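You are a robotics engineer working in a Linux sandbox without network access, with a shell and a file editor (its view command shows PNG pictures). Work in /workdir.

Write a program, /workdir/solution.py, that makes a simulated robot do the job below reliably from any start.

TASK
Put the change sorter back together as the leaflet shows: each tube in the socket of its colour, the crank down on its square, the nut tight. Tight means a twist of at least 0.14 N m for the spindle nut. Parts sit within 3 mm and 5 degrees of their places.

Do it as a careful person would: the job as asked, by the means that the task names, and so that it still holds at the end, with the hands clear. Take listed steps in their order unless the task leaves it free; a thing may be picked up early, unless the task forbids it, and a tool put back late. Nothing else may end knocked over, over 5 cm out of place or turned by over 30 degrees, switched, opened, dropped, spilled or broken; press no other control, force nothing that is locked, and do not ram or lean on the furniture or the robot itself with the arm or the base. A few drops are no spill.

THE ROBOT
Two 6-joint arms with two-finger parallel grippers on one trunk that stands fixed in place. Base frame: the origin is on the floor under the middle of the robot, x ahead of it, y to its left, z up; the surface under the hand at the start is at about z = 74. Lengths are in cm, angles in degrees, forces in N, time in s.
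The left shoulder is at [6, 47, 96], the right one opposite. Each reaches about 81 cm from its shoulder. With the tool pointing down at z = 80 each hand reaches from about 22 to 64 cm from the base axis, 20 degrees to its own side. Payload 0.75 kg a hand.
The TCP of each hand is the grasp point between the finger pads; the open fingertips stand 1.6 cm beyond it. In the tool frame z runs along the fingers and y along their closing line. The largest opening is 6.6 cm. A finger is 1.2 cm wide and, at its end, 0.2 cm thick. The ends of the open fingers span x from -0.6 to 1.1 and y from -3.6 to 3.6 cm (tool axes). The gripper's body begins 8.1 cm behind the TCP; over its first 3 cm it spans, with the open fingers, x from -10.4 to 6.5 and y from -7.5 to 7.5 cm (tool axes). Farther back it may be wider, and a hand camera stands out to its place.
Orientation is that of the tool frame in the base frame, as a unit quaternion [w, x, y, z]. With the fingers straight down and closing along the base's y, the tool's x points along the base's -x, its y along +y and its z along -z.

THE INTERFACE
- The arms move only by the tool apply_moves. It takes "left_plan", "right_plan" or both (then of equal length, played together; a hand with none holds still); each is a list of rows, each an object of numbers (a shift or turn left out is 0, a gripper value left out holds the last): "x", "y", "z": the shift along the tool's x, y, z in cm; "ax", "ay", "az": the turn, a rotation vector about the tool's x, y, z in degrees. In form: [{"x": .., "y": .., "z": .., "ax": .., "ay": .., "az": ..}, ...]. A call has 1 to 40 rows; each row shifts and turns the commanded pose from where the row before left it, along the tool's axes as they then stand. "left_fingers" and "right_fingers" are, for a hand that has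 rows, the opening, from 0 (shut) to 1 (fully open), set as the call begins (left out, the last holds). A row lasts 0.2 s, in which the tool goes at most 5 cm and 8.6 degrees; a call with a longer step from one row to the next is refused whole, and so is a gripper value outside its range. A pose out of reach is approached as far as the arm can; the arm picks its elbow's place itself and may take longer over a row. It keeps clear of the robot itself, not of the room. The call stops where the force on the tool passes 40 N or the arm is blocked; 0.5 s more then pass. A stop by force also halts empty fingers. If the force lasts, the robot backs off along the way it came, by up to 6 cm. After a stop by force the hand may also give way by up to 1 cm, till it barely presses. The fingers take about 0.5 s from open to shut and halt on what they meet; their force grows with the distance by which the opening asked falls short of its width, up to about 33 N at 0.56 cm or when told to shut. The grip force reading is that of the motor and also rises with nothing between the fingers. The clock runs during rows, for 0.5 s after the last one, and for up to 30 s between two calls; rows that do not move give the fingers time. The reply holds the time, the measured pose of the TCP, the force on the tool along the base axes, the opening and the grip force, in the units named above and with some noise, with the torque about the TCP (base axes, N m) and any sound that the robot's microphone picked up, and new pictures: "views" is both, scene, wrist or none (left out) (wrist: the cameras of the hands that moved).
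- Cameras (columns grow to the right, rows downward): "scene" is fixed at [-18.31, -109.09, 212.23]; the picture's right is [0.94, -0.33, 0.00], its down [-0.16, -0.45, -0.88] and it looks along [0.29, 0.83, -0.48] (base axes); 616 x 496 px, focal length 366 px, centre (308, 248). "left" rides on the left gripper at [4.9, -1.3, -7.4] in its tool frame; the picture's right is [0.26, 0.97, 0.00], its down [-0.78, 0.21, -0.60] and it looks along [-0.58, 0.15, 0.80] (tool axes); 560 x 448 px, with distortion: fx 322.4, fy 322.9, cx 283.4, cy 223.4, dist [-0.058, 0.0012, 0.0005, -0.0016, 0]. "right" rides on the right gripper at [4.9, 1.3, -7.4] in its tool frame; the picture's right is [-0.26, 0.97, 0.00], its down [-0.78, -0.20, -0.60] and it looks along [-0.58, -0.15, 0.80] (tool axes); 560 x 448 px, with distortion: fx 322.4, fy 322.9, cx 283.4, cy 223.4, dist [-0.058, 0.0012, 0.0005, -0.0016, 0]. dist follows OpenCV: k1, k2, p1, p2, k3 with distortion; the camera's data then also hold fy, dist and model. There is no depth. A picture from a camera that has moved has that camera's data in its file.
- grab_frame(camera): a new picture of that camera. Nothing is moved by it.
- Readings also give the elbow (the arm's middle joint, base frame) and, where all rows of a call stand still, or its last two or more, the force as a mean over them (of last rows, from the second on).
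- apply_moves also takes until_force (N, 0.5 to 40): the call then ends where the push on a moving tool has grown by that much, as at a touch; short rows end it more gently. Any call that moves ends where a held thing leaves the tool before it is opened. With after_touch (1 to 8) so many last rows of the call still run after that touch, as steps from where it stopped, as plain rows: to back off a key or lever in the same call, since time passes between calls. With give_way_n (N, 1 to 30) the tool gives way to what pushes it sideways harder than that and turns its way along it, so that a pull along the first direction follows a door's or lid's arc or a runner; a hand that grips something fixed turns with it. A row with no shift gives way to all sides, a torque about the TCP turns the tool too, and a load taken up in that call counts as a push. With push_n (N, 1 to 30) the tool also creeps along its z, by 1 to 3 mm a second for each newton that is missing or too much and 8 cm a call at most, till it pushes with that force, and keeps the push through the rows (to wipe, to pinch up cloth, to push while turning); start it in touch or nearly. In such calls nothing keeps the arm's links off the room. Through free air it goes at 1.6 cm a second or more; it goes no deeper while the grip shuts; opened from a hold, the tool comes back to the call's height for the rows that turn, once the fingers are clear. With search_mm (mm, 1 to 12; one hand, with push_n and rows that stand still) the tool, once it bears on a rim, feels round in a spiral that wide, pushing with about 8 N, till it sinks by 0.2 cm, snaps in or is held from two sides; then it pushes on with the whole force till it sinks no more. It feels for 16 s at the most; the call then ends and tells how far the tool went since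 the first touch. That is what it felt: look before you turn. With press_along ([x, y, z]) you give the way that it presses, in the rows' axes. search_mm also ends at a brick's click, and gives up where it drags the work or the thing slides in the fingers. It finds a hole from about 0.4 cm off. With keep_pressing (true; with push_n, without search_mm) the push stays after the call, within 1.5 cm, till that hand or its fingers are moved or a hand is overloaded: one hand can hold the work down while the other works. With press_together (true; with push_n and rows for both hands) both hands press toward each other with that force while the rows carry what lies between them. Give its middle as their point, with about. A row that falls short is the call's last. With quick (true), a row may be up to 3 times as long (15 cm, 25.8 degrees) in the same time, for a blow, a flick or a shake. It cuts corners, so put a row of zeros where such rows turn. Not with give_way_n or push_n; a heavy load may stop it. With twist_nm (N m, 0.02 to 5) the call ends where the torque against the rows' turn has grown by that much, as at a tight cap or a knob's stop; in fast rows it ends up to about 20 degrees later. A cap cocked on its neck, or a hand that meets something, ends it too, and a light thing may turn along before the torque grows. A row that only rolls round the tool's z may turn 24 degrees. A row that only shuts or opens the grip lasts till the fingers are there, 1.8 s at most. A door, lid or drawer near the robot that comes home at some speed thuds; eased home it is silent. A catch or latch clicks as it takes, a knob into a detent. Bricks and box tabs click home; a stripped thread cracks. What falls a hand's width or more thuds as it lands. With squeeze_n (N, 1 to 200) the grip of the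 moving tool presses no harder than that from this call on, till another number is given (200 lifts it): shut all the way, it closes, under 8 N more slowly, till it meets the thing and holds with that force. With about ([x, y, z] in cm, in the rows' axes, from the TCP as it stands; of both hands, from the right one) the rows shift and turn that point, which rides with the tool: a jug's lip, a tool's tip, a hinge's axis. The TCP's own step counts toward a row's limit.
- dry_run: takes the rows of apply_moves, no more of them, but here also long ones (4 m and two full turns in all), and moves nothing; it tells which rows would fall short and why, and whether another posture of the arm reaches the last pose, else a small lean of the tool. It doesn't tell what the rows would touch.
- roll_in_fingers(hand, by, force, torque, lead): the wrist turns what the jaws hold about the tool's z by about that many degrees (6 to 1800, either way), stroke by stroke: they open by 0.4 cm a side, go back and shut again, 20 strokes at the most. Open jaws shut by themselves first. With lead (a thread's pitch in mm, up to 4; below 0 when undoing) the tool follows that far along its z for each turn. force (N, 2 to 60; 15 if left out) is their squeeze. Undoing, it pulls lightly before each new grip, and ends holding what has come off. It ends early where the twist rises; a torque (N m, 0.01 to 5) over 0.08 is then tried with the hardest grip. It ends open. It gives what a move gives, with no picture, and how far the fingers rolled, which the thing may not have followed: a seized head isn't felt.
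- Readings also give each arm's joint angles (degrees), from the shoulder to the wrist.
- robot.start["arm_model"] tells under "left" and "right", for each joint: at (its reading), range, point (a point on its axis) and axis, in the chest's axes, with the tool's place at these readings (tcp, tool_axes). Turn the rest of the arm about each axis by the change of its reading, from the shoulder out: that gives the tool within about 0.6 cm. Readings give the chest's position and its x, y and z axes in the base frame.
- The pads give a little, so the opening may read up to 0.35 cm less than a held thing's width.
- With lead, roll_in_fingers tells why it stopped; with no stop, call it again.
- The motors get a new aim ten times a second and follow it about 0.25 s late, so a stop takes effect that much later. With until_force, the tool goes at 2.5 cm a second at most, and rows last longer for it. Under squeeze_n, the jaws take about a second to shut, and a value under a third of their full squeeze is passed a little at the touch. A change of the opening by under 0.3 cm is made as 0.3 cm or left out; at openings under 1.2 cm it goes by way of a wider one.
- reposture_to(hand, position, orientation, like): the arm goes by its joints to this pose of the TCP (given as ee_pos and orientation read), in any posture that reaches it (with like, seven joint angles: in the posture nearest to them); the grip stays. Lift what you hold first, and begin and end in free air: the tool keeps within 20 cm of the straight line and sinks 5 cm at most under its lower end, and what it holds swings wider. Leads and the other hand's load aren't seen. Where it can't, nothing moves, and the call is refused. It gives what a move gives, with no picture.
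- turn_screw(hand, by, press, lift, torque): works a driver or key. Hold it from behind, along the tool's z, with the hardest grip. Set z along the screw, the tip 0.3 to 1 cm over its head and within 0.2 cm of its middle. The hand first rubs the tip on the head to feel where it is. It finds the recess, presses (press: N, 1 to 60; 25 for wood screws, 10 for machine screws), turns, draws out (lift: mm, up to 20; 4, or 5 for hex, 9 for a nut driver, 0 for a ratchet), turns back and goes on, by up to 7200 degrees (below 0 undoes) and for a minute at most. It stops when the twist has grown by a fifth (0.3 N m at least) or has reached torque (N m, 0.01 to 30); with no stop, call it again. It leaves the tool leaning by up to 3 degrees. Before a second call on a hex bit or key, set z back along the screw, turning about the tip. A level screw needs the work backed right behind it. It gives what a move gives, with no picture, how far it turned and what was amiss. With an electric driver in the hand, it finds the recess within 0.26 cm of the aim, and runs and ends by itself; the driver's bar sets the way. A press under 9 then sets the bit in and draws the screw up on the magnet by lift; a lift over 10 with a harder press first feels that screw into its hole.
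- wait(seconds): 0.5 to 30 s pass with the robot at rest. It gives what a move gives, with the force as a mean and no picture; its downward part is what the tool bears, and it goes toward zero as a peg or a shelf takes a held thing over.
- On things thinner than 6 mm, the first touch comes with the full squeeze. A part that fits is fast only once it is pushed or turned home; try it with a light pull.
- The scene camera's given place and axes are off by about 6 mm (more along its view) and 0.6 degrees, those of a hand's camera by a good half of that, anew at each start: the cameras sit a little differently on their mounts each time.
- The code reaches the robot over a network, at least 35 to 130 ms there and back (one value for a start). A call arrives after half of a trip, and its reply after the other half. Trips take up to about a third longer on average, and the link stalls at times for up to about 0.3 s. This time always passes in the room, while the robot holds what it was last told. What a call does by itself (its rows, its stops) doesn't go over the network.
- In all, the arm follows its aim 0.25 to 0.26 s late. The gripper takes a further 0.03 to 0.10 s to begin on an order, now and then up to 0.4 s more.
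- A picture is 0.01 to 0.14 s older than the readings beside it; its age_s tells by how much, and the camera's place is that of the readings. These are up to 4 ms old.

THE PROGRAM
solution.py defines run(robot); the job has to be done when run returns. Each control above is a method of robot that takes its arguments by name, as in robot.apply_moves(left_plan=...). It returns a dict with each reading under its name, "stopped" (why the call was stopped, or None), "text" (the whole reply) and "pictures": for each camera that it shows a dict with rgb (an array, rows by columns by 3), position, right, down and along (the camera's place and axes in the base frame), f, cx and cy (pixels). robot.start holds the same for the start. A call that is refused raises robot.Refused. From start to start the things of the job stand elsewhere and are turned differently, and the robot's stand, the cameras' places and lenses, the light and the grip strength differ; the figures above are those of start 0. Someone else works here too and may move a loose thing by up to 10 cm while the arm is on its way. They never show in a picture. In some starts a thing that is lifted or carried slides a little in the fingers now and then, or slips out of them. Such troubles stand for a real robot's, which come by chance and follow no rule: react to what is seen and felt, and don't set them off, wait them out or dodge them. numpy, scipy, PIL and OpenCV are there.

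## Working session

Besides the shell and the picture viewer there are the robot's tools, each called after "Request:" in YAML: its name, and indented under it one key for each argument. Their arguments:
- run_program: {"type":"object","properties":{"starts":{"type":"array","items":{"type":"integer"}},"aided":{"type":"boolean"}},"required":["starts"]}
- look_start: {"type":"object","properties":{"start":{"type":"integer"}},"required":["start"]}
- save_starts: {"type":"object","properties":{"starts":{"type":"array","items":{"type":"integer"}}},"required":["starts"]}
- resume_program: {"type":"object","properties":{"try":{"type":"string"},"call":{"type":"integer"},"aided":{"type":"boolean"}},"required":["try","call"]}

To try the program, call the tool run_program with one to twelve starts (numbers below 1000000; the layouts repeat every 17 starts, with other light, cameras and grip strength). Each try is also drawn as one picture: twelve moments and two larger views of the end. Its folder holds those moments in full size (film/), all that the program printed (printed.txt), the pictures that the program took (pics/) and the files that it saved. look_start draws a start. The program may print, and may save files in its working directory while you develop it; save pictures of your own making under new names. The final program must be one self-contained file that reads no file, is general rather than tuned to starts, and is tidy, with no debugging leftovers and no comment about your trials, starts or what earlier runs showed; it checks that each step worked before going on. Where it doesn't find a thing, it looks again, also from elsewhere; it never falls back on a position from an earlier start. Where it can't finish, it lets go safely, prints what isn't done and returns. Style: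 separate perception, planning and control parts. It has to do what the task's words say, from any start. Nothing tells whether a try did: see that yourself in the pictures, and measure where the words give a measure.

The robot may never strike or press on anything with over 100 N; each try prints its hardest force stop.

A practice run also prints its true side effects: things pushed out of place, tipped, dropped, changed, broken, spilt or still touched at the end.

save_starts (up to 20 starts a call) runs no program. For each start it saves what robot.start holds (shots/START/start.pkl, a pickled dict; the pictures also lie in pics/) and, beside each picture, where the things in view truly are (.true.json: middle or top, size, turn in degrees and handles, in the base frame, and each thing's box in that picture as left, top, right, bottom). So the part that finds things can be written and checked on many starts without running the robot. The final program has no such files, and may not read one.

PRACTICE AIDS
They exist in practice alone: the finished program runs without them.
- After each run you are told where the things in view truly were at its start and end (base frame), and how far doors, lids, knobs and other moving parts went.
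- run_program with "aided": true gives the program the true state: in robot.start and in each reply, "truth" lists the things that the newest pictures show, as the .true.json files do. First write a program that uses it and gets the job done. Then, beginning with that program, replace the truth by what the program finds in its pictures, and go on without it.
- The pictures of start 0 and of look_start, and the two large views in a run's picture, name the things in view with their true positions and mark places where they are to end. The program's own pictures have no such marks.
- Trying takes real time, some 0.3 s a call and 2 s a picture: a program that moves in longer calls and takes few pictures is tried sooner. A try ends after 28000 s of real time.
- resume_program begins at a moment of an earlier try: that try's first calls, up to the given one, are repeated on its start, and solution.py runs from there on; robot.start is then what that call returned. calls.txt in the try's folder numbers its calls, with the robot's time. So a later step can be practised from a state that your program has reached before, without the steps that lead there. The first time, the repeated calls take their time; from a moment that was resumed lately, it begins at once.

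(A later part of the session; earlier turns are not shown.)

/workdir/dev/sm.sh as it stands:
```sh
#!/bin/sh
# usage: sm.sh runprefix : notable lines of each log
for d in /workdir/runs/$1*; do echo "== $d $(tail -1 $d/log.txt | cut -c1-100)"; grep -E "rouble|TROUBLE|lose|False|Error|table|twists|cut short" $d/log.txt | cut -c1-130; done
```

Request:
run_program:
  starts: [340,341,342,343,344,345,346,347,348,349,350,351]

```text
start 340: the program ran to its end; ended at 1012 s after 427 calls; force stops 0; side effects: none; picture: runs/041_start340/film.png
truly, at the start (base frame, cm): change sorter base middle [36.8, 13.2, 83.5], turned 97.0 degrees; dime tube middle [38.3, 54.4, 77.7], turned -87.0 degrees; penny tube middle [38.5, 27.2, 77.7], turned -52.0 degrees; nickel tube middle [29.9, 28.6, 77.7], turned 161.0 degrees; quarter tube middle [66.2, 26.8, 77.7], turned 159.0 degrees; front shield middle [56.8, 43.4, 78.2], turned -85.0 degrees; coin rail middle [39.1, 41.3, 74.8], turned -86.0 degrees; hopper bowl middle [56.4, -3.8, 75.9], turned -29.0 degrees; pocket disc middle [46.9, -20.5, 76.7], turned 18.0 degrees; hand crank middle [32.9, -28.8, 75.6], turned 143.0 degrees; spindle nut middle [37.6, -9.6, 74.7], turned -20.0 degrees; shield stand middle [56.9, 43.5, 75.1], turned -85.0 degrees; leaflet middle [77.1, -4.8, 87.3], turned -94.0 degrees
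truly, at the end (base frame, cm): change sorter base middle [36.8, 13.2, 83.5], turned 97.0 degrees; dime tube middle [42.7, 8.3, 79.7], turned 70.0 degrees; penny tube middle [42.3, 11.8, 79.7], turned 46.0 degrees; nickel tube middle [41.8, 15.6, 79.7], turned -100.0 degrees; quarter tube middle [41.3, 19.4, 79.7], turned 85.0 degrees; front shield middle [44.7, 14.1, 79.8], turned -83.0 degrees; coin rail middle [42.8, 14.0, 84.6], turned 97.0 degrees; hopper bowl middle [35.6, 13.0, 87.7], turned 98.0 degrees; pocket disc middle [35.1, 13.0, 89.0], turned 127.0 degrees; hand crank middle [35.8, 13.6, 92.5], turned 37.0 degrees
While fitting the rail: the left arm was stopped (stopped in row 36 (left hand): the held thing left the tool; the commanded pose is now the measured one).

start 341: the program ran to its end; ended at 487 s after 189 calls; force stops 0; side effects: none; picture: runs/041_start341/film.png
truly, at the start (base frame, cm): change sorter base middle [54.0, -0.4, 83.5], turned -6.0 degrees; dime tube middle [38.5, 35.0, 77.7], turned 16.0 degrees; penny tube middle [46.9, 41.6, 77.7], turned 174.0 degrees; nickel tube middle [51.2, 19.9, 77.7], turned -97.0 degrees; quarter tube middle [33.8, 2.6, 77.7], turned -138.0 degrees; front shield middle [69.4, 20.8, 78.2], turned -74.0 degrees; coin rail middle [36.2, 16.2, 74.8], turned -180.0 degrees; hopper bowl middle [52.9, -22.4, 75.9], turned -163.0 degrees; pocket disc middle [51.7, -44.9, 76.7], turned 21.0 degrees; hand crank middle [32.3, -17.6, 75.6], turned -24.0 degrees; spindle nut middle [41.3, -15.3, 74.7], turned 109.0 degrees; leaflet middle [77.6, -24.2, 87.3], turned -96.0 degrees; shield stand middle [69.5, 20.9, 75.1], turned -74.0 degrees
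truly, at the end (base frame, cm): change sorter base middle [54.0, -0.4, 83.5], turned -6.0 degrees; dime tube middle [47.9, -5.1, 79.7], turned 9.0 degrees; penny tube middle [51.5, -5.5, 79.7], turned 36.0 degrees; nickel tube middle [55.1, -5.9, 79.7], turned 144.0 degrees; quarter tube middle [59.1, -6.3, 79.7], turned 156.0 degrees; front shield middle [73.8, 22.1, 75.3], turned -74.0 degrees; coin rail middle [36.2, 16.2, 74.8], turned -180.0 degrees; hopper bowl middle [52.9, -22.4, 75.9], turned -163.0 degrees; pocket disc middle [51.7, -44.9, 76.7], turned 21.0 degrees; hand crank middle [32.3, -17.6, 75.6], turned -24.0 degrees; spindle nut middle [41.3, -15.3, 74.7], turned 109.0 degrees
While fitting the shield: the left arm was stopped (stopped in row 5 (left hand): the held thing left the tool; the commanded pose is now the measured one).
Stopped: no grasp for the shield.

start 342: the program ran to its end; ended at 950 s after 417 calls; force stops 0; side effects: none; picture: runs/041_start342/film.png
truly, at the start (base frame, cm): change sorter base middle [40.4, -5.1, 83.5], turned -173.0 degrees; dime tube middle [30.9, 28.4, 77.7], turned -133.0 degrees; penny tube middle [48.9, 8.5, 77.7], turned 119.0 degrees; nickel tube middle [21.4, 16.9, 77.7], turned -89.0 degrees; quarter tube middle [37.5, 10.4, 77.7], turned -168.0 degrees; front shield middle [53.0, 22.7, 78.2], turned -108.0 degrees; coin rail middle [40.3, 32.5, 74.8], turned 92.0 degrees; hopper bowl middle [49.4, -24.7, 75.9], turned -86.0 degrees; pocket disc middle [33.8, -40.5, 76.7], turned -114.0 degrees; hand crank middle [26.9, -22.4, 75.6], turned -13.0 degrees; spindle nut middle [58.4, -40.4, 74.7], turned -163.0 degrees; shield stand middle [53.1, 22.7, 75.1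], turned -108.0 degrees; leaflet middle [74.5, -20.9, 87.3], turned -90.0 degrees
truly, at the end (base frame, cm): change sorter base middle [40.4, -5.1, 83.5], turned -173.0 degrees; dime tube middle [45.3, 0.8, 79.7], turned 21.0 degrees; penny tube middle [41.7, 0.4, 79.7], turned 81.0 degrees; nickel tube middle [38.1, -0.1, 79.7], turned -39.0 degrees; quarter tube middle [34.2, -0.6, 79.7], turned -116.0 degrees; front shield middle [39.5, 2.7, 79.8], turned 7.0 degrees; coin rail middle [39.7, 0.9, 84.6], turned -173.0 degrees; hopper bowl middle [40.5, -6.4, 87.7], turned -174.0 degrees; pocket disc middle [40.5, -6.8, 89.0], turned 142.0 degrees; hand crank middle [40.0, -7.3, 92.5], turned -128.0 degrees; spindle nut middle [40.6, -6.8, 92.5], turned -37.0 degrees

start 343: the program ran to its end; ended at 1338 s after 561 calls; force stops 0; side effects: none; picture: runs/041_start343/film.png
truly, at the start (base frame, cm): change sorter base middle [52.5, 6.2, 83.5], turned -96.0 degrees; dime tube middle [39.3, 18.9, 77.7], turned 33.0 degrees; penny tube middle [34.3, 28.5, 77.7], turned 148.0 degrees; nickel tube middle [29.4, 38.4, 77.7], turned -18.0 degrees; quarter tube middle [32.7, 4.0, 77.7], turned -27.0 degrees; front shield middle [58.9, 29.8, 78.2], turned -99.0 degrees; coin rail middle [47.0, 34.2, 74.8], turned 89.0 degrees; hopper bowl middle [49.1, -18.2, 75.9], turned -143.0 degrees; pocket disc middle [55.4, -35.3, 76.7], turned 17.0 degrees; hand crank middle [30.8, 16.1, 75.6], turned 111.0 degrees; spindle nut middle [35.9, -22.6, 74.7], turned -17.0 degrees; shield stand middle [59.0, 29.7, 75.1], turned -99.0 degrees
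truly, at the end (base frame, cm): change sorter base middle [52.5, 6.2, 83.5], turned -96.0 degrees; dime tube middle [47.7, 12.3, 79.7], turned -77.0 degrees; penny tube middle [47.4, 8.7, 79.7], turned 50.0 degrees; nickel tube middle [47.1, 5.0, 79.7], turned -157.0 degrees; quarter tube middle [46.7, 1.2, 79.7], turned -19.0 degrees; front shield middle [44.6, 7.1, 79.8], turned -96.0 degrees; coin rail middle [46.5, 6.7, 84.6], turned -96.0 degrees; hopper bowl middle [53.8, 6.0, 87.7], turned -96.0 degrees; pocket disc middle [54.2, 6.1, 89.0], turned -20.0 degrees; hand crank middle [55.0, 5.8, 92.5], turned -18.0 degrees; spindle nut middle [54.2, 6.0, 92.5], turned -67.0 degrees
While fitting the crank: the crank does not go in.

start 344: the program ran to its end; ended at 1045 s after 433 calls; force stops 0; side effects: none; picture: runs/041_start344/film.png
truly, at the start (base frame, cm): change sorter base middle [46.5, 0.8, 83.5], turned -173.0 degrees; dime tube middle [36.4, 36.2, 77.7], turned -144.0 degrees; penny tube middle [30.2, -2.9, 77.7], turned -97.0 degrees; nickel tube middle [36.2, 30.6, 77.7], turned 151.0 degrees; quarter tube middle [34.2, 15.2, 77.7], turned 10.0 degrees; front shield middle [58.6, 29.2, 78.2], turned -61.0 degrees; coin rail middle [43.7, 26.0, 74.8], turned 80.0 degrees; hopper bowl middle [51.8, -23.5, 75.9], turned -51.0 degrees; pocket disc middle [46.2, -43.9, 76.7], turned 15.0 degrees; hand crank middle [32.0, -25.3, 75.6], turned -116.0 degrees; spindle nut middle [57.2, -40.7, 74.7], turned -107.0 degrees; shield stand middle [58.7, 29.3, 75.1], turned -61.0 degrees
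truly, at the end (base frame, cm): change sorter base middle [46.5, 0.8, 83.5], turned -173.0 degrees; dime tube middle [51.4, 6.7, 79.7], turned 84.0 degrees; penny tube middle [47.8, 6.4, 79.7], turned -118.0 degrees; nickel tube middle [44.2, 5.8, 79.7], turned 159.0 degrees; quarter tube middle [40.4, 5.3, 79.7], turned 119.0 degrees; front shield middle [45.5, 8.6, 79.8], turned 7.0 degrees; coin rail middle [45.8, 6.8, 84.6], turned -173.0 degrees; hopper bowl middle [46.7, -0.5, 87.7], turned -173.0 degrees; pocket disc middle [46.7, -0.8, 89.0], turned -36.0 degrees; hand crank middle [47.2, -0.1, 92.5], turned 54.0 degrees

start 345: the program ran to its end; ended at 1162 s after 497 calls; force stops 0; side effects: none; picture: runs/041_start345/film.png
truly, at the start (base frame, cm): change sorter base middle [46.8, -5.0, 83.5], turned -90.0 degrees; dime tube middle [42.0, 7.7, 77.7], turned -76.0 degrees; penny tube middle [33.1, -6.9, 77.7], turned 59.0 degrees; nickel tube middle [29.7, 0.4, 77.7], turned 13.0 degrees; quarter tube middle [44.9, 42.2, 77.7], turned -72.0 degrees; front shield middle [46.3, 19.0, 78.2], turned -110.0 degrees; coin rail middle [35.5, 16.7, 74.8], turned -83.0 degrees; hopper bowl middle [56.9, -27.2, 75.9], turned 56.0 degrees; pocket disc middle [59.3, -46.1, 76.7], turned 177.0 degrees; hand crank middle [31.3, -21.5, 75.6], turned 55.0 degrees; spindle nut middle [42.0, -31.4, 74.7], turned -11.0 degrees; shield stand middle [46.4, 19.0, 75.1], turned -110.0 degrees
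truly, at the end (base frame, cm): change sorter base middle [46.8, -5.0, 83.5], turned -90.0 degrees; dime tube middle [41.4, 0.6, 79.7], turned -87.0 degrees; penny tube middle [41.5, -3.0, 79.7], turned 43.0 degrees; nickel tube middle [41.6, -6.7, 79.7], turned -26.0 degrees; quarter tube middle [41.5, -10.6, 79.7], turned 138.0 degrees; front shield middle [38.9, -5.0, 79.8], turned -90.0 degrees; coin rail middle [40.6, -5.1, 84.6], turned -89.0 degrees; hopper bowl middle [48.1, -4.9, 87.7], turned -90.0 degrees; pocket disc middle [48.4, -4.9, 89.0], turned -135.0 degrees; hand crank middle [47.8, -5.5, 92.5], turned -135.0 degrees; spindle nut middle [48.5, -5.0, 92.5], turned 172.0 degrees
While fitting the bowl: the bowl jams.

start 346: the program ran to its end; ended at 160 s after 65 calls; force stops 0; side effects: none; picture: runs/041_start346/film.png
truly, at the start (base frame, cm): change sorter base middle [56.8, 0.0, 83.5], turned -90.0 degrees; dime tube middle [43.4, -10.4, 77.7], turned -178.0 degrees; penny tube middle [49.9, 38.5, 77.7], turned 105.0 degrees; nickel tube middle [79.7, 30.6, 77.7], turned 90.0 degrees; quarter tube middle [44.3, 8.5, 77.7], turned 69.0 degrees; front shield middle [62.0, 24.8, 78.2], turned -102.0 degrees; coin rail middle [46.1, 24.2, 74.8], turned -47.0 degrees; hopper bowl middle [56.9, -21.1, 75.9], turned -86.0 degrees; pocket disc middle [48.0, -39.8, 76.7], turned -18.0 degrees; hand crank middle [42.3, -29.5, 75.6], turned 169.0 degrees; spindle nut middle [39.1, -5.3, 74.7], turned 161.0 degrees
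truly, at the end (base frame, cm): change sorter base middle [56.8, 0.0, 83.5], turned -90.0 degrees; dime tube middle [51.4, 5.6, 79.7], turned 124.0 degrees; penny tube middle [49.9, 38.5, 77.7], turned 105.0 degrees; nickel tube middle [79.7, 30.6, 77.7], turned 90.0 degrees; quarter tube middle [51.5, -5.5, 79.7], turned 88.0 degrees; front shield middle [62.0, 24.8, 78.2], turned -102.0 degrees; coin rail middle [46.1, 24.2, 74.8], turned -47.0 degrees; hopper bowl middle [56.9, -21.1, 75.9], turned -86.0 degrees; pocket disc middle [48.0, -39.8, 76.7], turned -18.0 degrees; hand crank middle [42.3, -29.5, 75.6], turned 169.0 degrees; spindle nut middle [39.1, -5.3, 74.7], turned 161.0 degrees
Stopped: no grasp for the nickel tube.

start 347: the program ran to its end; ended at 1177 s after 454 calls; force stops 0; side effects: none; picture: runs/041_start347/film.png
truly, at the start (base frame, cm): change sorter base middle [46.0, 2.3, 83.5], turned -86.0 degrees; dime tube middle [29.9, 31.3, 77.7], turned 167.0 degrees; penny tube middle [51.0, 29.9, 77.7], turned -18.0 degrees; nickel tube middle [32.1, 21.6, 77.7], turned -146.0 degrees; quarter tube middle [50.6, 43.5, 77.7], turned -39.0 degrees; front shield middle [62.1, 26.9, 78.2], turned -64.0 degrees; coin rail middle [42.3, 25.4, 74.8], turned -94.0 degrees; hopper bowl middle [41.8, -20.8, 75.9], turned 121.0 degrees; pocket disc middle [59.7, -34.0, 76.7], turned 85.0 degrees; hand crank middle [36.6, -37.0, 75.6], turned -76.0 degrees; spindle nut middle [28.9, -6.1, 74.7], turned 80.0 degrees; shield stand middle [62.3, 27.0, 75.1], turned -64.0 degrees
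truly, at the end (base frame, cm): change sorter base middle [46.0, 2.3, 83.5], turned -86.0 degrees; dime tube middle [40.3, 7.5, 79.7], turned -24.0 degrees; penny tube middle [40.6, 4.0, 79.7], turned 0.0 degrees; nickel tube middle [40.9, 0.3, 79.7], turned 118.0 degrees; quarter tube middle [41.1, -3.6, 79.7], turned -171.0 degrees; front shield middle [38.1, 1.7, 79.8], turned -86.0 degrees; coin rail middle [39.8, 1.9, 84.6], turned -86.0 degrees; hopper bowl middle [47.3, 2.3, 87.7], turned -86.0 degrees; pocket disc middle [47.7, 2.4, 89.0], turned 49.0 degrees; hand crank middle [48.3, 2.9, 92.5], turned 49.0 degrees; spindle nut middle [47.7, 2.4, 92.5], turned 167.0 degrees

start 348: the program ran to its end; ended at 1120 s after 473 calls; force stops 0; side effects: none; picture: runs/041_start348/film.png
truly, at the start (base frame, cm): change sorter base middle [56.6, -4.2, 83.5], turned -112.0 degrees; dime tube middle [42.5, 19.1, 77.7], turned -168.0 degrees; penny tube middle [50.3, 36.9, 77.7], turned 16.0 degrees; nickel tube middle [33.1, 23.4, 77.7], turned 123.0 degrees; quarter tube middle [61.1, 25.5, 77.7], turned -97.0 degrees; front shield middle [68.1, 18.1, 78.2], turned -95.0 degrees; coin rail middle [36.6, 1.6, 74.8], turned -72.0 degrees; hopper bowl middle [58.9, -37.9, 75.9], turned 150.0 degrees; pocket disc middle [37.9, -35.8, 76.7], turned -169.0 degrees; hand crank middle [34.7, -17.3, 75.6], turned 97.0 degrees; spindle nut middle [40.3, -25.9, 74.7], turned -167.0 degrees
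truly, at the end (base frame, cm): change sorter base middle [56.6, -4.5, 83.5], turned -114.0 degrees; dime tube middle [54.1, 2.7, 79.7], turned -42.0 degrees; penny tube middle [52.7, -0.6, 79.7], turned 84.0 degrees; nickel tube middle [51.2, -4.0, 79.7], turned -6.0 degrees; quarter tube middle [49.5, -7.4, 79.7], turned -108.0 degrees; front shield middle [49.4, -1.3, 79.8], turned -114.0 degrees; coin rail middle [51.1, -2.1, 84.6], turned -114.0 degrees; hopper bowl middle [57.8, -5.1, 87.7], turned -115.0 degrees; pocket disc middle [58.2, -5.3, 89.0], turned -54.0 degrees; hand crank middle [57.5, -5.7, 92.5], turned -143.0 degrees

start 349: the program ran to its end; ended at 1129 s after 457 calls; force stops 0; side effects: none; picture: runs/041_start349/film.png
truly, at the start (base frame, cm): change sorter base middle [49.1, 1.9, 83.5], turned -45.0 degrees; dime tube middle [61.8, 18.6, 77.7], turned -48.0 degrees; penny tube middle [30.7, 13.4, 77.7], turned -175.0 degrees; nickel tube middle [28.1, 18.5, 77.7], turned -120.0 degrees; quarter tube middle [28.8, 5.7, 77.7], turned -121.0 degrees; front shield middle [55.1, 28.3, 78.2], turned -90.0 degrees; coin rail middle [42.9, 25.3, 74.8], turned 126.0 degrees; hopper bowl middle [52.7, -21.0, 75.9], turned -103.0 degrees; pocket disc middle [51.5, -46.1, 76.7], turned 33.0 degrees; hand crank middle [39.7, -24.7, 75.6], turned -86.0 degrees; spindle nut middle [50.3, -32.4, 74.7], turned -156.0 degrees; shield stand middle [55.2, 28.3, 75.1], turned -90.0 degrees
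truly, at the end (base frame, cm): change sorter base middle [49.0, 1.9, 83.5], turned -46.0 degrees; dime tube middle [41.3, 2.2, 79.7], turned -52.0 degrees; penny tube middle [43.8, -0.4, 79.7], turned 152.0 degrees; nickel tube middle [46.4, -3.0, 79.7], turned 155.0 degrees; quarter tube middle [49.2, -5.8, 79.7], turned -91.0 degrees; front shield middle [43.3, -3.5, 79.8], turned -46.0 degrees; coin rail middle [44.6, -2.5, 84.6], turned -46.0 degrees; hopper bowl middle [49.9, 2.8, 87.7], turned -47.0 degrees; pocket disc middle [50.2, 3.0, 89.0], turned 150.0 degrees; hand crank middle [50.7, 3.7, 92.5], turned 60.0 degrees; spindle nut middle [50.2, 3.1, 92.5], turned 4.0 degrees

start 350: the program ran to its end; ended at 1218 s after 509 calls; force stops 0; side effects: none; picture: runs/041_start350/film.png
truly, at the start (base frame, cm): change sorter base middle [50.5, -0.3, 83.5], turned -86.0 degrees; dime tube middle [35.7, 6.1, 77.7], turned 157.0 degrees; penny tube middle [40.9, -16.3, 77.7], turned 82.0 degrees; nickel tube middle [37.0, 10.9, 77.7], turned 72.0 degrees; quarter tube middle [35.5, 22.6, 77.7], turned 106.0 degrees; front shield middle [54.2, 21.3, 78.2], turned -84.0 degrees; coin rail middle [44.7, 22.3, 74.8], turned 84.0 degrees; hopper bowl middle [53.1, -21.0, 75.9], turned -76.0 degrees; pocket disc middle [56.4, -36.2, 76.7], turned -63.0 degrees; hand crank middle [39.8, -37.4, 75.6], turned 79.0 degrees; spindle nut middle [33.4, -12.3, 74.7], turned -180.0 degrees; shield stand middle [54.4, 21.4, 75.1], turned -84.0 degrees
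truly, at the end (base frame, cm): change sorter base middle [50.7, 0.0, 83.5], turned -84.0 degrees; dime tube middle [44.9, 5.0, 79.7], turned 147.0 degrees; penny tube middle [45.3, 1.5, 79.7], turned 117.0 degrees; nickel tube middle [45.7, -2.2, 79.7], turned 22.0 degrees; quarter tube middle [46.0, -6.0, 79.7], turned -8.0 degrees; front shield middle [42.8, -0.7, 79.8], turned -84.0 degrees; coin rail middle [44.6, -0.5, 84.6], turned -84.0 degrees; hopper bowl middle [52.0, 0.2, 87.7], turned -85.0 degrees; pocket disc middle [52.4, 0.2, 89.0], turned 50.0 degrees; hand crank middle [51.8, -0.4, 92.5], turned -129.0 degrees; spindle nut middle [52.4, 0.2, 92.5], turned -153.0 degrees

start 351: the program ran to its end; ended at 1269 s after 551 calls; force stops 0; side effects: none; picture: runs/041_start351/film.png
truly, at the start (base frame, cm): change sorter base middle [53.7, 2.8, 83.5], turned -105.0 degrees; dime tube middle [38.2, 28.2, 77.7], turned 53.0 degrees; penny tube middle [36.2, 3.9, 77.7], turned -118.0 degrees; nickel tube middle [40.2, 20.7, 77.7], turned 72.0 degrees; quarter tube middle [43.3, 32.7, 77.7], turned -23.0 degrees; front shield middle [72.1, 24.3, 78.2], turned -110.0 degrees; coin rail middle [50.3, 25.4, 74.8], turned -93.0 degrees; hopper bowl middle [52.0, -24.5, 75.9], turned -8.0 degrees; pocket disc middle [58.2, -42.8, 76.7], turned 4.0 degrees; hand crank middle [36.4, -14.0, 75.6], turned 17.0 degrees; spindle nut middle [48.0, -35.7, 74.7], turned 126.0 degrees
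truly, at the end (base frame, cm): change sorter base middle [53.7, 2.8, 83.5], turned -105.0 degrees; dime tube middle [50.0, 9.5, 79.7], turned -112.0 degrees; penny tube middle [49.1, 6.0, 79.7], turned -90.0 degrees; nickel tube middle [48.2, 2.4, 79.7], turned -44.0 degrees; front shield middle [46.1, 4.7, 79.8], turned -104.0 degrees; coin rail middle [47.7, 4.3, 84.6], turned -105.0 degrees; hopper bowl middle [55.0, 2.5, 87.7], turned -105.0 degrees; pocket disc middle [55.3, 2.4, 89.0], turned -29.0 degrees; hand crank middle [55.8, 3.2, 92.5], turned 61.0 degrees; spindle nut middle [55.4, 2.4, 92.5], turned -82.0 degrees
While fitting the shield: the fingers missed the shield.
While fitting the bowl: the bowl is not where it was.
While fitting the bowl: the bowl jams.
```

```bash
cd /workdir; cat runs/041_start341/log.txt | tail -25; echo; cat runs/041_start346/log.txt; cat v/syn.txt | cut -c1-200
```

```text
119  308 home nickel tube [0.19 -0.01 0.00 | -0.1 -0.3 -0.1]
122  313 released nickel tube True [0.04 -0.01 0.03 | -0.1 0.7 -0.0] True
122  313 CHECKPOINT done nickel tube
122  313 pick penny tube left 4.70 lean 10 tip 0 table
130  348 grip penny tube 2.30 2.38 [-0.05 -0.00 -0.06 | 0.0 -0.1 -0.0]
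132  350 station penny tube table left 0.73 0.00
137  364 CHECKPOINT hover penny tube
138  366 home penny tube [0.08 -0.06 0.05 | -0.1 -0.2 -0.0]
141  370 released penny tube True [0.07 -0.06 0.00 | -0.0 -0.0 -0.0] True
141  370 pick penny tube right 4.70 lean 20 tip 0 base
150  391 grip penny tube 2.30 2.38 [-0.02 0.00 -0.03 | -0.0 -0.1 -0.0]
152  394 station penny tube base right 4.15 0.00
157  408 CHECKPOINT hover penny tube
159  411 aimed penny tube [-0.09 0.15 1.33 | 0.9 -5.5 0.1]
161  415 landed penny tube 0 [0.02 -0.03 0.52 | 0.3 -1.7 -0.4] -0.51 True
162  417 home penny tube [-0.18 -0.00 0.01 | 0.1 0.4 -0.2]
165  421 released penny tube True [0.00 0.01 -0.02 | 0.2 0.0 -0.0] True
165  421 CHECKPOINT done penny tube
165  421 pick shield left 10.28 lean 45 tip 0 base
172  438 grip shield 0.32 0.40 [0.09 0.00 0.02 | 0.0 -0.1 0.0]
176  445 trouble the left arm was stopped (stopped in row 5 (left hand): the held thing left the tool; the commanded pose is now the measured one)
177  446 lose shield
185  467 found shield table [71.15 20.57  2.62] z [ 0.9   0.25 -0.34] yaw 105.68 1.37
185  467 DEFEAT shield no grasp for the shield
189  487 UNDONE ['shield', 'rail', 'bowl', 'disc', 'crank', 'nut']

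  0    0 drops {}
 17   45 CHECKPOINT surveyed
 17   45 pick quarter tube right 4.47 lean 30 tip 0 base
 24   58 grip quarter tube 2.76 2.91 [-0.21 0.00 -0.20 | -0.0 -0.1 -0.0]
 26   61 station quarter tube base right 3.27 0.00
 31   75 CHECKPOINT hover quarter tube
 32   77 aimed quarter tube [0.24 -0.05 1.58 | -3.9 -4.8 0.0]
 34   80 landed quarter tube 0 [-0.15 0.04 0.50 | -0.1 0.3 0.2] -0.53 True
 35   82 home quarter tube [0.07 -0.06 0.28 | -0.3 -0.1 0.1]
 38   87 released quarter tube True [0.05 -0.01 0.01 | -0.0 0.1 0.0] True
 38   87 CHECKPOINT done quarter tube
 38   87 pick dime tube right 5.01 lean 45 tip 0 base
 45  100 grip dime tube 2.14 2.27 [-0.10 0.00 0.03 | -0.0 0.1 0.0]
 47  103 station dime tube base right 1.96 0.00
 53  125 CHECKPOINT hover dime tube
 55  128 aimed dime tube [0.14 0.11 1.44 | 0.9 -5.9 0.0]
 57  131 landed dime tube 0 [0.02 0.09 0.11 | 0.0 -1.6 0.3] -0.92 True
 58  133 home dime tube [-0.13 0.09 -0.03 | 0.3 0.3 0.3]
 61  138 released dime tube True [-0.04 0.06 0.03 | -0.2 -0.3 -0.0] True
 61  138 CHECKPOINT done dime tube
 61  138 DEFEAT nickel tube no grasp for the nickel tube
 65  160 UNDONE ['nickel tube', 'penny tube', 'shield', 'rail', 'bowl', 'disc', 'crank', 'nut']
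 6 (45 5 -91) f29 | qua l 2 | dim l 1 | nic l 3 | pen l 7 | shi l 2 | rai l 1 | bow r 3 | dis r 4 | cra r 7 | nut Rr(32,-8) l 12  72s
 7 (50 3 -175) f23 | qua l 1 | dim l 4 | nic l 4 | pen Rr(27,0) l 4 | shi l 2 | rai l 1 | bow r 3 | dis r 3 | cra l 4 | nut r 19  125s
 8 (57 14 -97) f28 | qua l 4 | dim l 5 | nic l 3 | pen l 4 | shi l 2 | rai l 1 | bow Rr(33,10) l 2 | dis Rr(31,8) l 2 | cra Rr(31,-2) l 4 | nut l 14  134s
 9 (48 4 -92) f29 | qua r 2 | dim l 1 | nic l 3 | pen l 4 | shi l 2 | rai l 1 | bow Rr(32,-12) l 2 | dis r 4 | cra r 6 | nut Rr(34,-8) l 14  101s
10 (43 5 -93) f23 | qua l 6 | dim l 1 | nic(81,32,165) NONE!!! | pen l 4 | shi l 1 | rai l 1 | bow r 3 | dis r 3 | cra Rr(37,-24) r 4 | nut Rr(31,-10) l 12  85s
11 (38 -7 -173) f27 | qua l 2 | dim l 4 | nic l 3 | pen l 4 | shi l 2 | rai l 2 | bow r 2 | dis r 1 | cra r 2 | nut r 7  12s
12 (50 -2 65) f29 | qua(40,34,150) Rl(44,36) Rl(44,36) Rl(42,42) Rl(40,34) NONE!!! | dim Rl(32,-10) r 2 | nic Rl(32,-18) r 8 | pen Rl(32,-14) r 7 | shi lP 8 | rai Rr(40,-42) r 3 | bow r 2 | dis r 3 | 
13 (49 2 -75) f31 | qua r 3 | dim l 1 | nic l 3 | pen r 5 | shi l 4 | rai l 2 | bow r 3 | dis r 4 | cra r 6 | nut r 18  56s
14 (43 -4 -177) f27 | qua l 1 | dim l 4 | nic l 4 | pen l 4 | shi l 7 | rai l 2 | bow r 1 | dis r 1 | cra r 3 | nut r 10  92s
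15 (48 5 -77) f25 | qua r 2 | dim l 1 | nic l 3 | pen l 4 | shi l 2 | rai l 1 | bow r 4 | dis r 4 | cra l 7 | nut Rr(28,-2) l 13  205s
16 (50 -1 125) f29 | qua l 2 | dim l 10 | nic(40,16,180) Rl(34,18) Rl(38,18) Rl(34,18) Rl(40,16) NONE!!! | pen(36,18,180) Rl(36,16) Rl(48,36) Rl(48,42) Rl(36,18) NONE!!! | shi l 5 | rai l 3 | bow r 3 
17 (54 10 -122) f27 | qua l 3 | dim l 2 | nic l 3 | pen l 4 | shi l 5 | rai l 1 | bow Rr(30,0) l 2 | dis Rr(36,-6) l 3 | cra Rr(30,-2) l 4 | nut Rr(32,-6) l 15  121s
18 (54 5 30) f28 | qua Rl(33,-2) r 9 | dim r 3 | nic Rl(31,0) r 6 | pen r 6 | shi lP 12 | rai Rl(31,0) r 3 | bow Rr(31,12) l 2 | dis r 5 | cra r 7 | nut l 15  105s
19 (49 1 22) f29 | qua r 6 | dim Rl(32,-2) r 1 | nic Rl(32,-2) r 3 | pen Rl(32,-6) r 5 | shi lP 7 | rai Rl(32,-14) r 2 | bow r 3 | dis r 3 | cra r 5 | nut r 17  151s
20 (50 2 -172) f26 | qua l 1 | dim l 4 | nic l 6 | pen l 5 | shi l 3 | rai l 2 | bow r 3 | dis r 3 | cra r 5 | nut r 17  40s
21 (44 -4 -87) f26 | qua l 6 | dim l 1 | nic l 3 | pen l 5 | shi l 3 | rai l 2 | bow r 2 | dis r 2 | cra r 3 | nut r 12  44s
22 (45 8 -125) f21 | qua l 1 | dim l 1 | nic l 3 | pen l 3 | shi l 5 | rai l 1 | bow r 3 | dis r 4 | cra r 5 | nut l 11  48s
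23 (38 15 41) f25 | qua l 1 | dim l 1 | nic l 5 | pen l 5 | shi l 5 | rai l 1 | bow r 8 | dis r 5 | cra r 7 | nut l 8  12s
24 (57 0 -93) f26 | qua l 6 | dim l 3 | nic l 3 | pen l 5 | shi l 6 | rai l 3 | bow r 6 | dis r 5 | cra r 7 | nut l 23  24s
25 (54 -6 132) f25 | qua l 4 | dim(34,22,-30) Rl(30,16) Rl(34,14) Rl(32,20) Rl(34,22) NONE!!! | nic(36,20,90) Rl(28,10) Rl(38,22) Rl(30,16) Rl(36,20) NONE!!! | pen(38,16,180) Rl(34,22) Rl(38,30) Rl(38
26 (55 -4 -160) f27 | qua r 4 | dim l 5 | nic l 5 | pen l 6 | shi l 8 | rai r 4 | bow Rr(30,-8) r 3 | dis r 3 | cra r 4 | nut r 16  44s
27 (39 15 116) f27 | qua l 1 | dim l 1 | nic l 4 | pen Rr(30,0) l 4 | shi l 1 | rai l 1 | bow r 5 | dis r 4 | cra l 7 | nut Rr(30,0) l 6  99s
28 (51 0 -93) f27 | qua r 5 | dim l 2 | nic l 3 | pen l 4 | shi l 3 | rai r 2 | bow r 3 | dis r 3 | cra r 6 | nut r 19  40s
```

```bash
cd /workdir; sh dev/sm.sh 041 | cut -c1-150; grep -h "crank turned\|crank [0-9-]" runs/041*/log.txt | grep -v "pick\|station\|landed\|aimed\|grip\|home\|released"
```

```text
== /workdir/runs/041_start340 427 1012 UNDONE []
127  301 landed shield 0 [-0.35 0.01 7.29 | 0.1 3.6 0.2] -0.48 False
132  309 landed shield 1 [-0.07 -0.00 7.26 | -0.0 1.9 0.5] -0.51 False
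157  354 trouble the left arm was stopped (stopped in row 36 (left hand): the held thing left the tool; the commanded pose is now 
158  355 lose rail
166  377 found rail table [44.1  14.31  9.86] z [0.05 0.02 1.  ] yaw 106.85 1.40
296  678 pulled [-0.03 0.02 -0.04 | -0.8 -0.5 179.8] False
383  935 strokes False 0.02 []
390  944 twists [0.03 0.08 0.1  0.08 0.06 0.07 0.07] 0.00
401  960 twists [-0.02  0.02  0.22  0.2   0.1   0.04  0.07] 0.07
404  965 strokes False 0.01 [0.22]
410  973 twists [0.22 0.1  0.04 0.2  0.25] 0.07
413  978 strokes False 0.01 [0.22 0.25]
415  982 twists [0.25] 0.07
418  986 strokes False 0.01 [0.22 0.25 0.25]
== /workdir/runs/041_start341 189  487 UNDONE ['shield', 'rail', 'bowl', 'disc', 'crank', 'nut']
 39   92 pick dime tube left 2.57 lean 10 tip 0 table
 49  138 station dime tube table left 0.66 0.00
 80  206 pick nickel tube left 3.38 lean 10 tip 0 table
 90  238 station nickel tube table left 0.55 0.00
122  313 pick penny tube left 4.70 lean 10 tip 0 table
132  350 station penny tube table left 0.73 0.00
176  445 trouble the left arm was stopped (stopped in row 5 (left hand): the held thing left the tool; the commanded pose is now t
177  446 lose shield
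185  467 found shield table [71.15 20.57  2.62] z [ 0.9   0.25 -0.34] yaw 105.68 1.37
== /workdir/runs/041_start342 417  950 UNDONE []
147  303 landed rail 0 [0.05 0.00 1.12 | 0.5 -1.2 0.3] -0.14 False
237  484 landed crank 0 [-0.11 -0.01 0.87 | -0.2 0.4 0.3] 0.07 False
243  493 landed crank 1 [0.02 0.06 0.85 | -0.4 0.4 -0.1] 0.05 False
248  501 landed crank 2 [-0.04 0.14 0.86 | -0.2 0.5 0.6] 0.06 False
279  595 pulled [-0.01 0.02 -0.02 | 0.4 0.6 -154.9] False
368  868 strokes False 0.03 []
375  877 twists [0.02 0.05 0.05 0.04 0.07 0.03 0.05] 0.00
385  891 twists [0.05 0.15 0.18 0.17 0.12 0.   0.23] 0.05
388  896 strokes False 0.02 [0.23]
397  908 twists [0.1  0.06 0.21 0.2  0.1  0.07 0.19] 0.05
400  912 strokes False 0.02 [0.23 0.21]
405  919 twists [0.18 0.06 0.15 0.26] 0.05
408  923 strokes False 0.01 [0.23 0.21 0.26]
== /workdir/runs/041_start343 561 1338 UNDONE []
151  337 lose bowl
156  352 found bowl table [ 55.11 -13.8   -0.13] z [-0.01 -0.    1.  ] yaw -143.32 1.73
174  407 landed bowl 0 [0.57 -0.70 7.57 | 1.2 1.7 6.2] 0.32 False
188  428 landed bowl 0 [0.03 0.08 0.87 | 1.6 1.2 -0.0] 0.18 False
241  540 landed crank 0 [0.02 -0.09 0.87 | 0.2 -0.4 0.1] 0.07 False
247  549 landed crank 1 [0.06 -0.14 0.87 | -0.1 -0.7 -0.1] 0.07 False
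253  558 landed crank 2 [-0.00 -0.15 0.87 | 0.2 -0.4 -1.1] 0.07 False
259  567 landed crank 3 [-0.01 -0.26 0.87 | 0.1 -0.3 2.8] 0.07 False
265  576 landed crank 4 [-0.01 0.18 0.87 | -0.0 -0.5 -0.2] 0.07 False
271  586 landed crank 5 [0.41 -0.40 0.88 | 0.1 -0.3 -0.5] 0.08 False
276  594 landed crank 6 [0.15 -0.41 0.89 | -0.2 -0.4 -0.2] 0.09 False
282  603 landed crank 7 [-0.01 -0.10 0.88 | -0.2 -0.6 -0.4] 0.08 False
284  605 trouble in seat the crank does not go in
285  607 trouble the crank does not go in
295  623 landed crank 0 [0.04 -0.08 0.88 | -0.0 -0.5 -0.0] 0.08 False
305  638 pick nut right 16.65 lean 10 tip 0 table
315  683 station nut table right 0.60 0.00
343  776 landed nut 0 [-0.12 -0.11 0.47 | -0.1 -0.0 -0.3] 0.04 False
494 1213 strokes False 0.02 []
501 1222 twists [0.07 0.05 0.06 0.03 0.03 0.01 0.07] 0.00
511 1238 twists [ 0.04  0.15  0.21  0.2   0.09 -0.04  0.08] 0.05
514 1243 strokes False 0.02 [0.21]
519 1251 twists [0.14] 0.05
539 1295 strokes False 0.01 [0.21 0.14]
544 1302 twists [0.21 0.09 0.12 0.24] 0.05
547 1306 strokes False 0.01 [0.21 0.14 0.24]
549 1310 twists [0.23] 0.05
552 1314 strokes False 0.01 [0.21 0.14 0.24 0.23]
== /workdir/runs/041_start344 433 1045 UNDONE []
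233  496 landed crank 0 [0.02 -0.18 0.84 | -0.1 -0.2 -0.2] 0.04 False
267  600 pulled [0.01 -0.01 0.01 | 1.2 1.2 -105.0] False
401  984 stroke False
402  984 strokes False 0.02 []
409  994 twists [0.09 0.12 0.1  0.06 0.08 0.06 0.06] 0.00
416 1005 twists [0.1  0.16 0.23 0.27] 0.08
419 1010 strokes False 0.01 [0.27]
421 1013 twists [0.27] 0.08
424 1017 strokes False 0.01 [0.27 0.27]
== /workdir/runs/041_start345 497 1162 UNDONE []
 81  172 landed nickel tube 0 [-0.15 -0.02 1.10 | 0.4 0.3 0.2] 0.07 False
 87  180 landed nickel tube 1 [-0.11 -0.02 1.09 | 0.1 0.2 -0.3] 0.06 False
 93  189 landed nickel tube 2 [-0.08 -0.12 1.10 | -0.3 -0.0 -0.3] 0.07 False
 99  197 landed nickel tube 3 [-0.17 -0.02 1.09 | 0.0 0.4 0.8] 0.06 False
182  375 pick bowl right 1.85 lean 0 tip 0 table
192  401 station bowl table right 0.32 0.00
223  464 trouble in seat the bowl jams
224  466 trouble the bowl jams
242  499 landed bowl 0 [0.04 0.05 0.28 | 2.6 0.7 -0.1] -0.41 False
296  604 landed crank 0 [0.06 0.16 0.87 | -0.0 3.4 -0.3] 0.07 False
330  714 pulled [-0.03 0.05 -0.02 | 1.5 1.3 -109.9] False
458 1090 strokes False -0.01 []
465 1099 twists [0.12 0.06 0.06 0.07 0.07 0.03 0.06] 0.00
475 1114 twists [0.05 0.19 0.22 0.23 0.1  0.03 0.1 ] 0.06
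478 1120 strokes False -0.02 [0.23]
480 1123 twists [0.25] 0.06
483 1127 strokes False -0.03 [0.23 0.25]
485 1130 twists [0.24] 0.06
488 1134 strokes False -0.03 [0.23 0.25 0.24]
== /workdir/runs/041_start346  65  160 UNDONE ['nickel tube', 'penny tube', 'shield', 'rail', 'bowl', 'disc', 'crank', 'nut']
== /workdir/runs/041_start347 454 1177 UNDONE []
 61  149 lose bowl
 68  188 found bowl table [ 50.12 -22.67   0.01] z [-0.  0.  1.] yaw 121.16 2.12
139  355 released shield True [-0.03 0.33 -0.38 | -0.7 0.5 0.7] False
266  652 pulled [-0.05 -0.03 0.00 | -0.9 -0.8 -100.0] False
289  724 strokes False 0.64 []
296  733 twists [0.09 0.04 0.07 0.03 0.06 0.01 0.03] 0.00
306  748 twists [0.13 0.13 0.09 0.08 0.09 0.04 0.04] 0.04
434 1133 strokes False 0.03 []
436 1137 twists [0.26] 0.04
439 1141 strokes False 0.03 [0.26]
442 1146 twists [0.24] 0.04
445 1150 strokes False 0.03 [0.26 0.24]
== /workdir/runs/041_start348 473 1120 UNDONE []
228  471 landed crank 0 [-0.04 -0.11 0.85 | 0.0 0.4 -0.3] 0.05 False
234  480 landed crank 1 [-0.02 -0.11 0.84 | 0.3 0.5 0.0] 0.04 False
268  580 pulled [0.03 -0.12 0.05 | -1.2 -1.6 -69.3] False
443 1062 strokes False 0.01 []
450 1071 twists [0.05 0.03 0.   0.03 0.07 0.09 0.03] 0.00
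455 1080 twists [0.2  0.25] 0.03
458 1084 strokes False -0.00 [0.25]
461 1089 twists [0.15 0.3 ] 0.03
464 1093 strokes False 0.00 [0.25 0.3 ]
== /workdir/runs/041_start349 457 1129 UNDONE []
129  302 landed shield 0 [-0.06 -0.22 7.80 | -0.4 0.2 -0.2] 0.03 False
135  311 landed shield 1 [-0.44 -0.11 7.42 | 0.0 3.1 0.5] -0.35 False
200  442 landed bowl 0 [-0.06 -0.01 0.48 | 0.3 0.8 0.2] -0.21 False
254  551 landed crank 0 [-0.04 -0.10 0.84 | -0.2 -0.2 -0.1] 0.04 False
260  561 landed crank 1 [-0.03 -0.16 0.82 | -0.0 0.1 0.3] 0.02 False
294  666 pulled [-0.00 -0.07 0.01 | -1.1 -0.8 -90.0] False
427 1072 strokes False 0.05 []
434 1081 twists [0.04 0.07 0.04 0.04 0.03 0.02 0.04] 0.00
439 1090 twists [0.2  0.25] 0.04
442 1094 strokes False 0.05 [0.25]
445 1098 twists [0.14 0.25] 0.04
448 1102 strokes False 0.05 [0.25 0.25]
== /workdir/runs/041_start350 509 1218 UNDONE []
 85  200 lose rail
 92  224 found rail table [44.36 22.48 -0.01] z [-0.02  0.01  1.  ] yaw 83.84 2.06
239  542 landed crank 0 [0.02 0.17 0.84 | -0.1 0.4 -0.0] 0.04 False
245  551 landed crank 1 [-0.03 0.13 0.84 | -0.0 0.5 -0.1] 0.04 False
250  559 landed crank 2 [-0.19 0.37 0.84 | 0.1 0.3 0.3] 0.04 False
256  568 landed crank 3 [-0.26 0.40 0.85 | -0.3 0.5 -0.8] 0.05 False
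290  672 pulled [0.11 -0.14 -0.02 | 0.8 0.7 -80.5] False
467 1144 stroke False
468 1145 strokes False 0.02 []
475 1154 twists [ 0.08  0.07  0.09  0.05  0.04 -0.01 -0.01] 0.00
485 1168 twists [0.22 0.2  0.1  0.12 0.2  0.12 0.13] 0.05
488 1174 strokes False 0.01 [0.22]
491 1178 twists [0.21 0.33] 0.05
494 1182 strokes False 0.01 [0.22 0.33]
497 1187 twists [0.13 0.37] 0.05
500 1190 strokes False 0.02 [0.22 0.33 0.37]
== /workdir/runs/041_start351 551 1269 UNDONE []
119  279 trouble the fingers missed the shield
140  315 landed shield 0 [0.01 -0.16 7.69 | 0.1 -0.4 -0.5] -0.08 False
146  323 landed shield 1 [0.05 -0.05 7.38 | 0.1 -1.6 0.4] -0.39 False
183  390 trouble the bowl is not where it was
185  392 lose bowl
190  409 found bowl table [ 61.77 -25.8   -0.11] z [-0.01 -0.01  1.  ] yaw -8.15 2.02
190  409 pick bowl right 3.31 lean 10 tip 0 table
200  435 station bowl table right 0.64 0.00
229  500 trouble in seat the bowl jams
230  502 trouble the bowl jams
246  527 landed bowl 0 [-0.16 0.03 0.51 | 2.1 -0.9 -0.0] -0.18 False
330  729 pulled [-0.03 0.05 0.01 | 0.7 0.9 -70.0] False
519 1211 strokes False 0.05 []
526 1220 twists [0.06 0.06 0.05 0.   0.01 0.06 0.08] 0.00
533 1230 twists [0.07 0.2  0.17 0.28] 0.06
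536 1235 strokes False 0.04 [0.28]
539 1240 twists [0.26] 0.06
542 1243 strokes False 0.04 [0.28 0.26]
419  989 crank turned 0.10
409  926 crank turned -0.23
553 1317 crank turned 0.79
425 1020 crank turned 1.65
489 1137 crank turned -0.65
446 1154 crank turned 0.15
465 1096 crank turned 0.51
449 1105 crank turned 0.13
501 1194 crank turned 0.55
543 1246 crank turned -0.17
```

```bash
cd /workdir/dev; cat calls.py; python3 calls.py 041_start341 168 180; cat v2.py; python3 v2.py 041_start341 171 174 181 185
```

```text
from lib import *
# usage: calls.py run lo hi
n=0;lo,hi=map(int,sys.argv[2:4])
for x in records(sys.argv[1]):
    if x[0] in('note','start'): continue
    n+=1
    if lo<=n<=hi:
        r=x[2];hs=[h for h in HANDS if h+'_plan' in x[1] or x[1].get('hand')==h]
        print(n,x[0][:6],'%.0f'%r['clock'],{k:v for k,v in x[1].items() if k.endswith('fingers') or k=='squeeze_n' or k=='views'},*['%s n%d %s F%s w%.2f q%s'%(h[0],len(x[1].get(h+'_plan',[])),r[h+'_ee_pos'],r[h+'_force'],r[h+'_gripper_width'],read_joints(h,r).round()) for h in hs[:1 if 'views' in x[1] else 2]],(r['stopped'] or '')[:60],[l for l in r['text'].split('\n') if 'sound' in l])
168 apply_ 432 {} l n5 [67.12, 28.82, 84.53] F[-1.5, -0.6, -0.1] w3.15 q[ -4.  59.  47. -49.  66. -98.]  []
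169 apply_ 433 {'views': 'wrist'} l n1 [67.13, 28.82, 84.54] F[-1.9, -0.6, 0.2] w3.15 q[ -4.  59.  47. -49.  66. -98.]  []
170 apply_ 434 {} l n4 [67.71, 27.16, 82.9] F[3.7, -0.6, 0.1] w3.15 q[ -6.  63.  42. -49.  65. -99.]  []
171 apply_ 436 {} l n5 [67.99, 26.66, 82.11] F[1.8, -0.1, -0.4] w3.15 q[  -6.   65.   40.  -49.   65. -100.]  []
172 apply_ 438 {'left_fingers': 0.0, 'squeeze_n': 200} l n3 [67.99, 26.62, 82.06] F[8.9, -0.3, -0.3] w0.32 q[  -6.   65.   40.  -49.   65. -100.]  []
173 apply_ 439 {} l n6 [67.83, 26.69, 85.43] F[9.1, -1.4, -1.9] w0.32 q[  -6.   62.   40.  -48.   68. -103.]  []
174 apply_ 440 {'views': 'wrist'} l n1 [67.83, 26.69, 85.43] F[9.0, -0.3, -2.3] w0.32 q[  -6.   62.   40.  -48.   68. -103.]  []
175 apply_ 444 {} l n40 [65.64, 27.59, 93.01] F[-5.7, 1.3, -0.3] w0.00 q[  -5.   50.   48.  -47.   71. -105.] stopped in row 5 (left hand): the held thing left the tool;  []
176 repost 445 {} l n0 [65.62, 27.6, 93.01] F[3.0, -0.9, -0.9] w0.00 q[  -5.   50.   48.  -47.   71. -105.]  []
177 apply_ 446 {} l n1 [65.62, 27.59, 93.02] F[3.1, -0.1, -0.3] w0.00 q[  -5.   50.   48.  -47.   71. -105.]  []
178 apply_ 447 {'left_fingers': 0.15151515151515152} l n3 [65.62, 27.59, 93.03] F[4.0, 0.2, -1.4] w0.99 q[  -5.   50.   48.  -47.   71. -105.]  []
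179 apply_ 450 {} l n9 [64.08, 32.09, 98.08] F[3.5, 0.2, 0.7] w0.99 q[  -1.   43.   51.  -47.   77. -104.]  []
180 apply_ 450 {} r n1 [49.65, -6.14, 90.39] F[1.9, 2.8, 0.9] w3.10 q[45. 41. 60. -7. 61.  2.]  []
from lib import *
# usage: v2.py run n1 n2 ... : pictures of the looks at these calls, with the world overlaid
run=sys.argv[1];ims=[];lab=[]
for n in sys.argv[2:]:
    raw=n.endswith('r');n=int(n.rstrip('r'))
    j,p=load_job(run,n)
    for pic in p: ims.append(overlay(pic,[],1.4) if raw else overlay_world(j.world,pic,1.4));lab.append('%d %s'%(n,pic.hand))
montage(ims,2,labels=lab)
```

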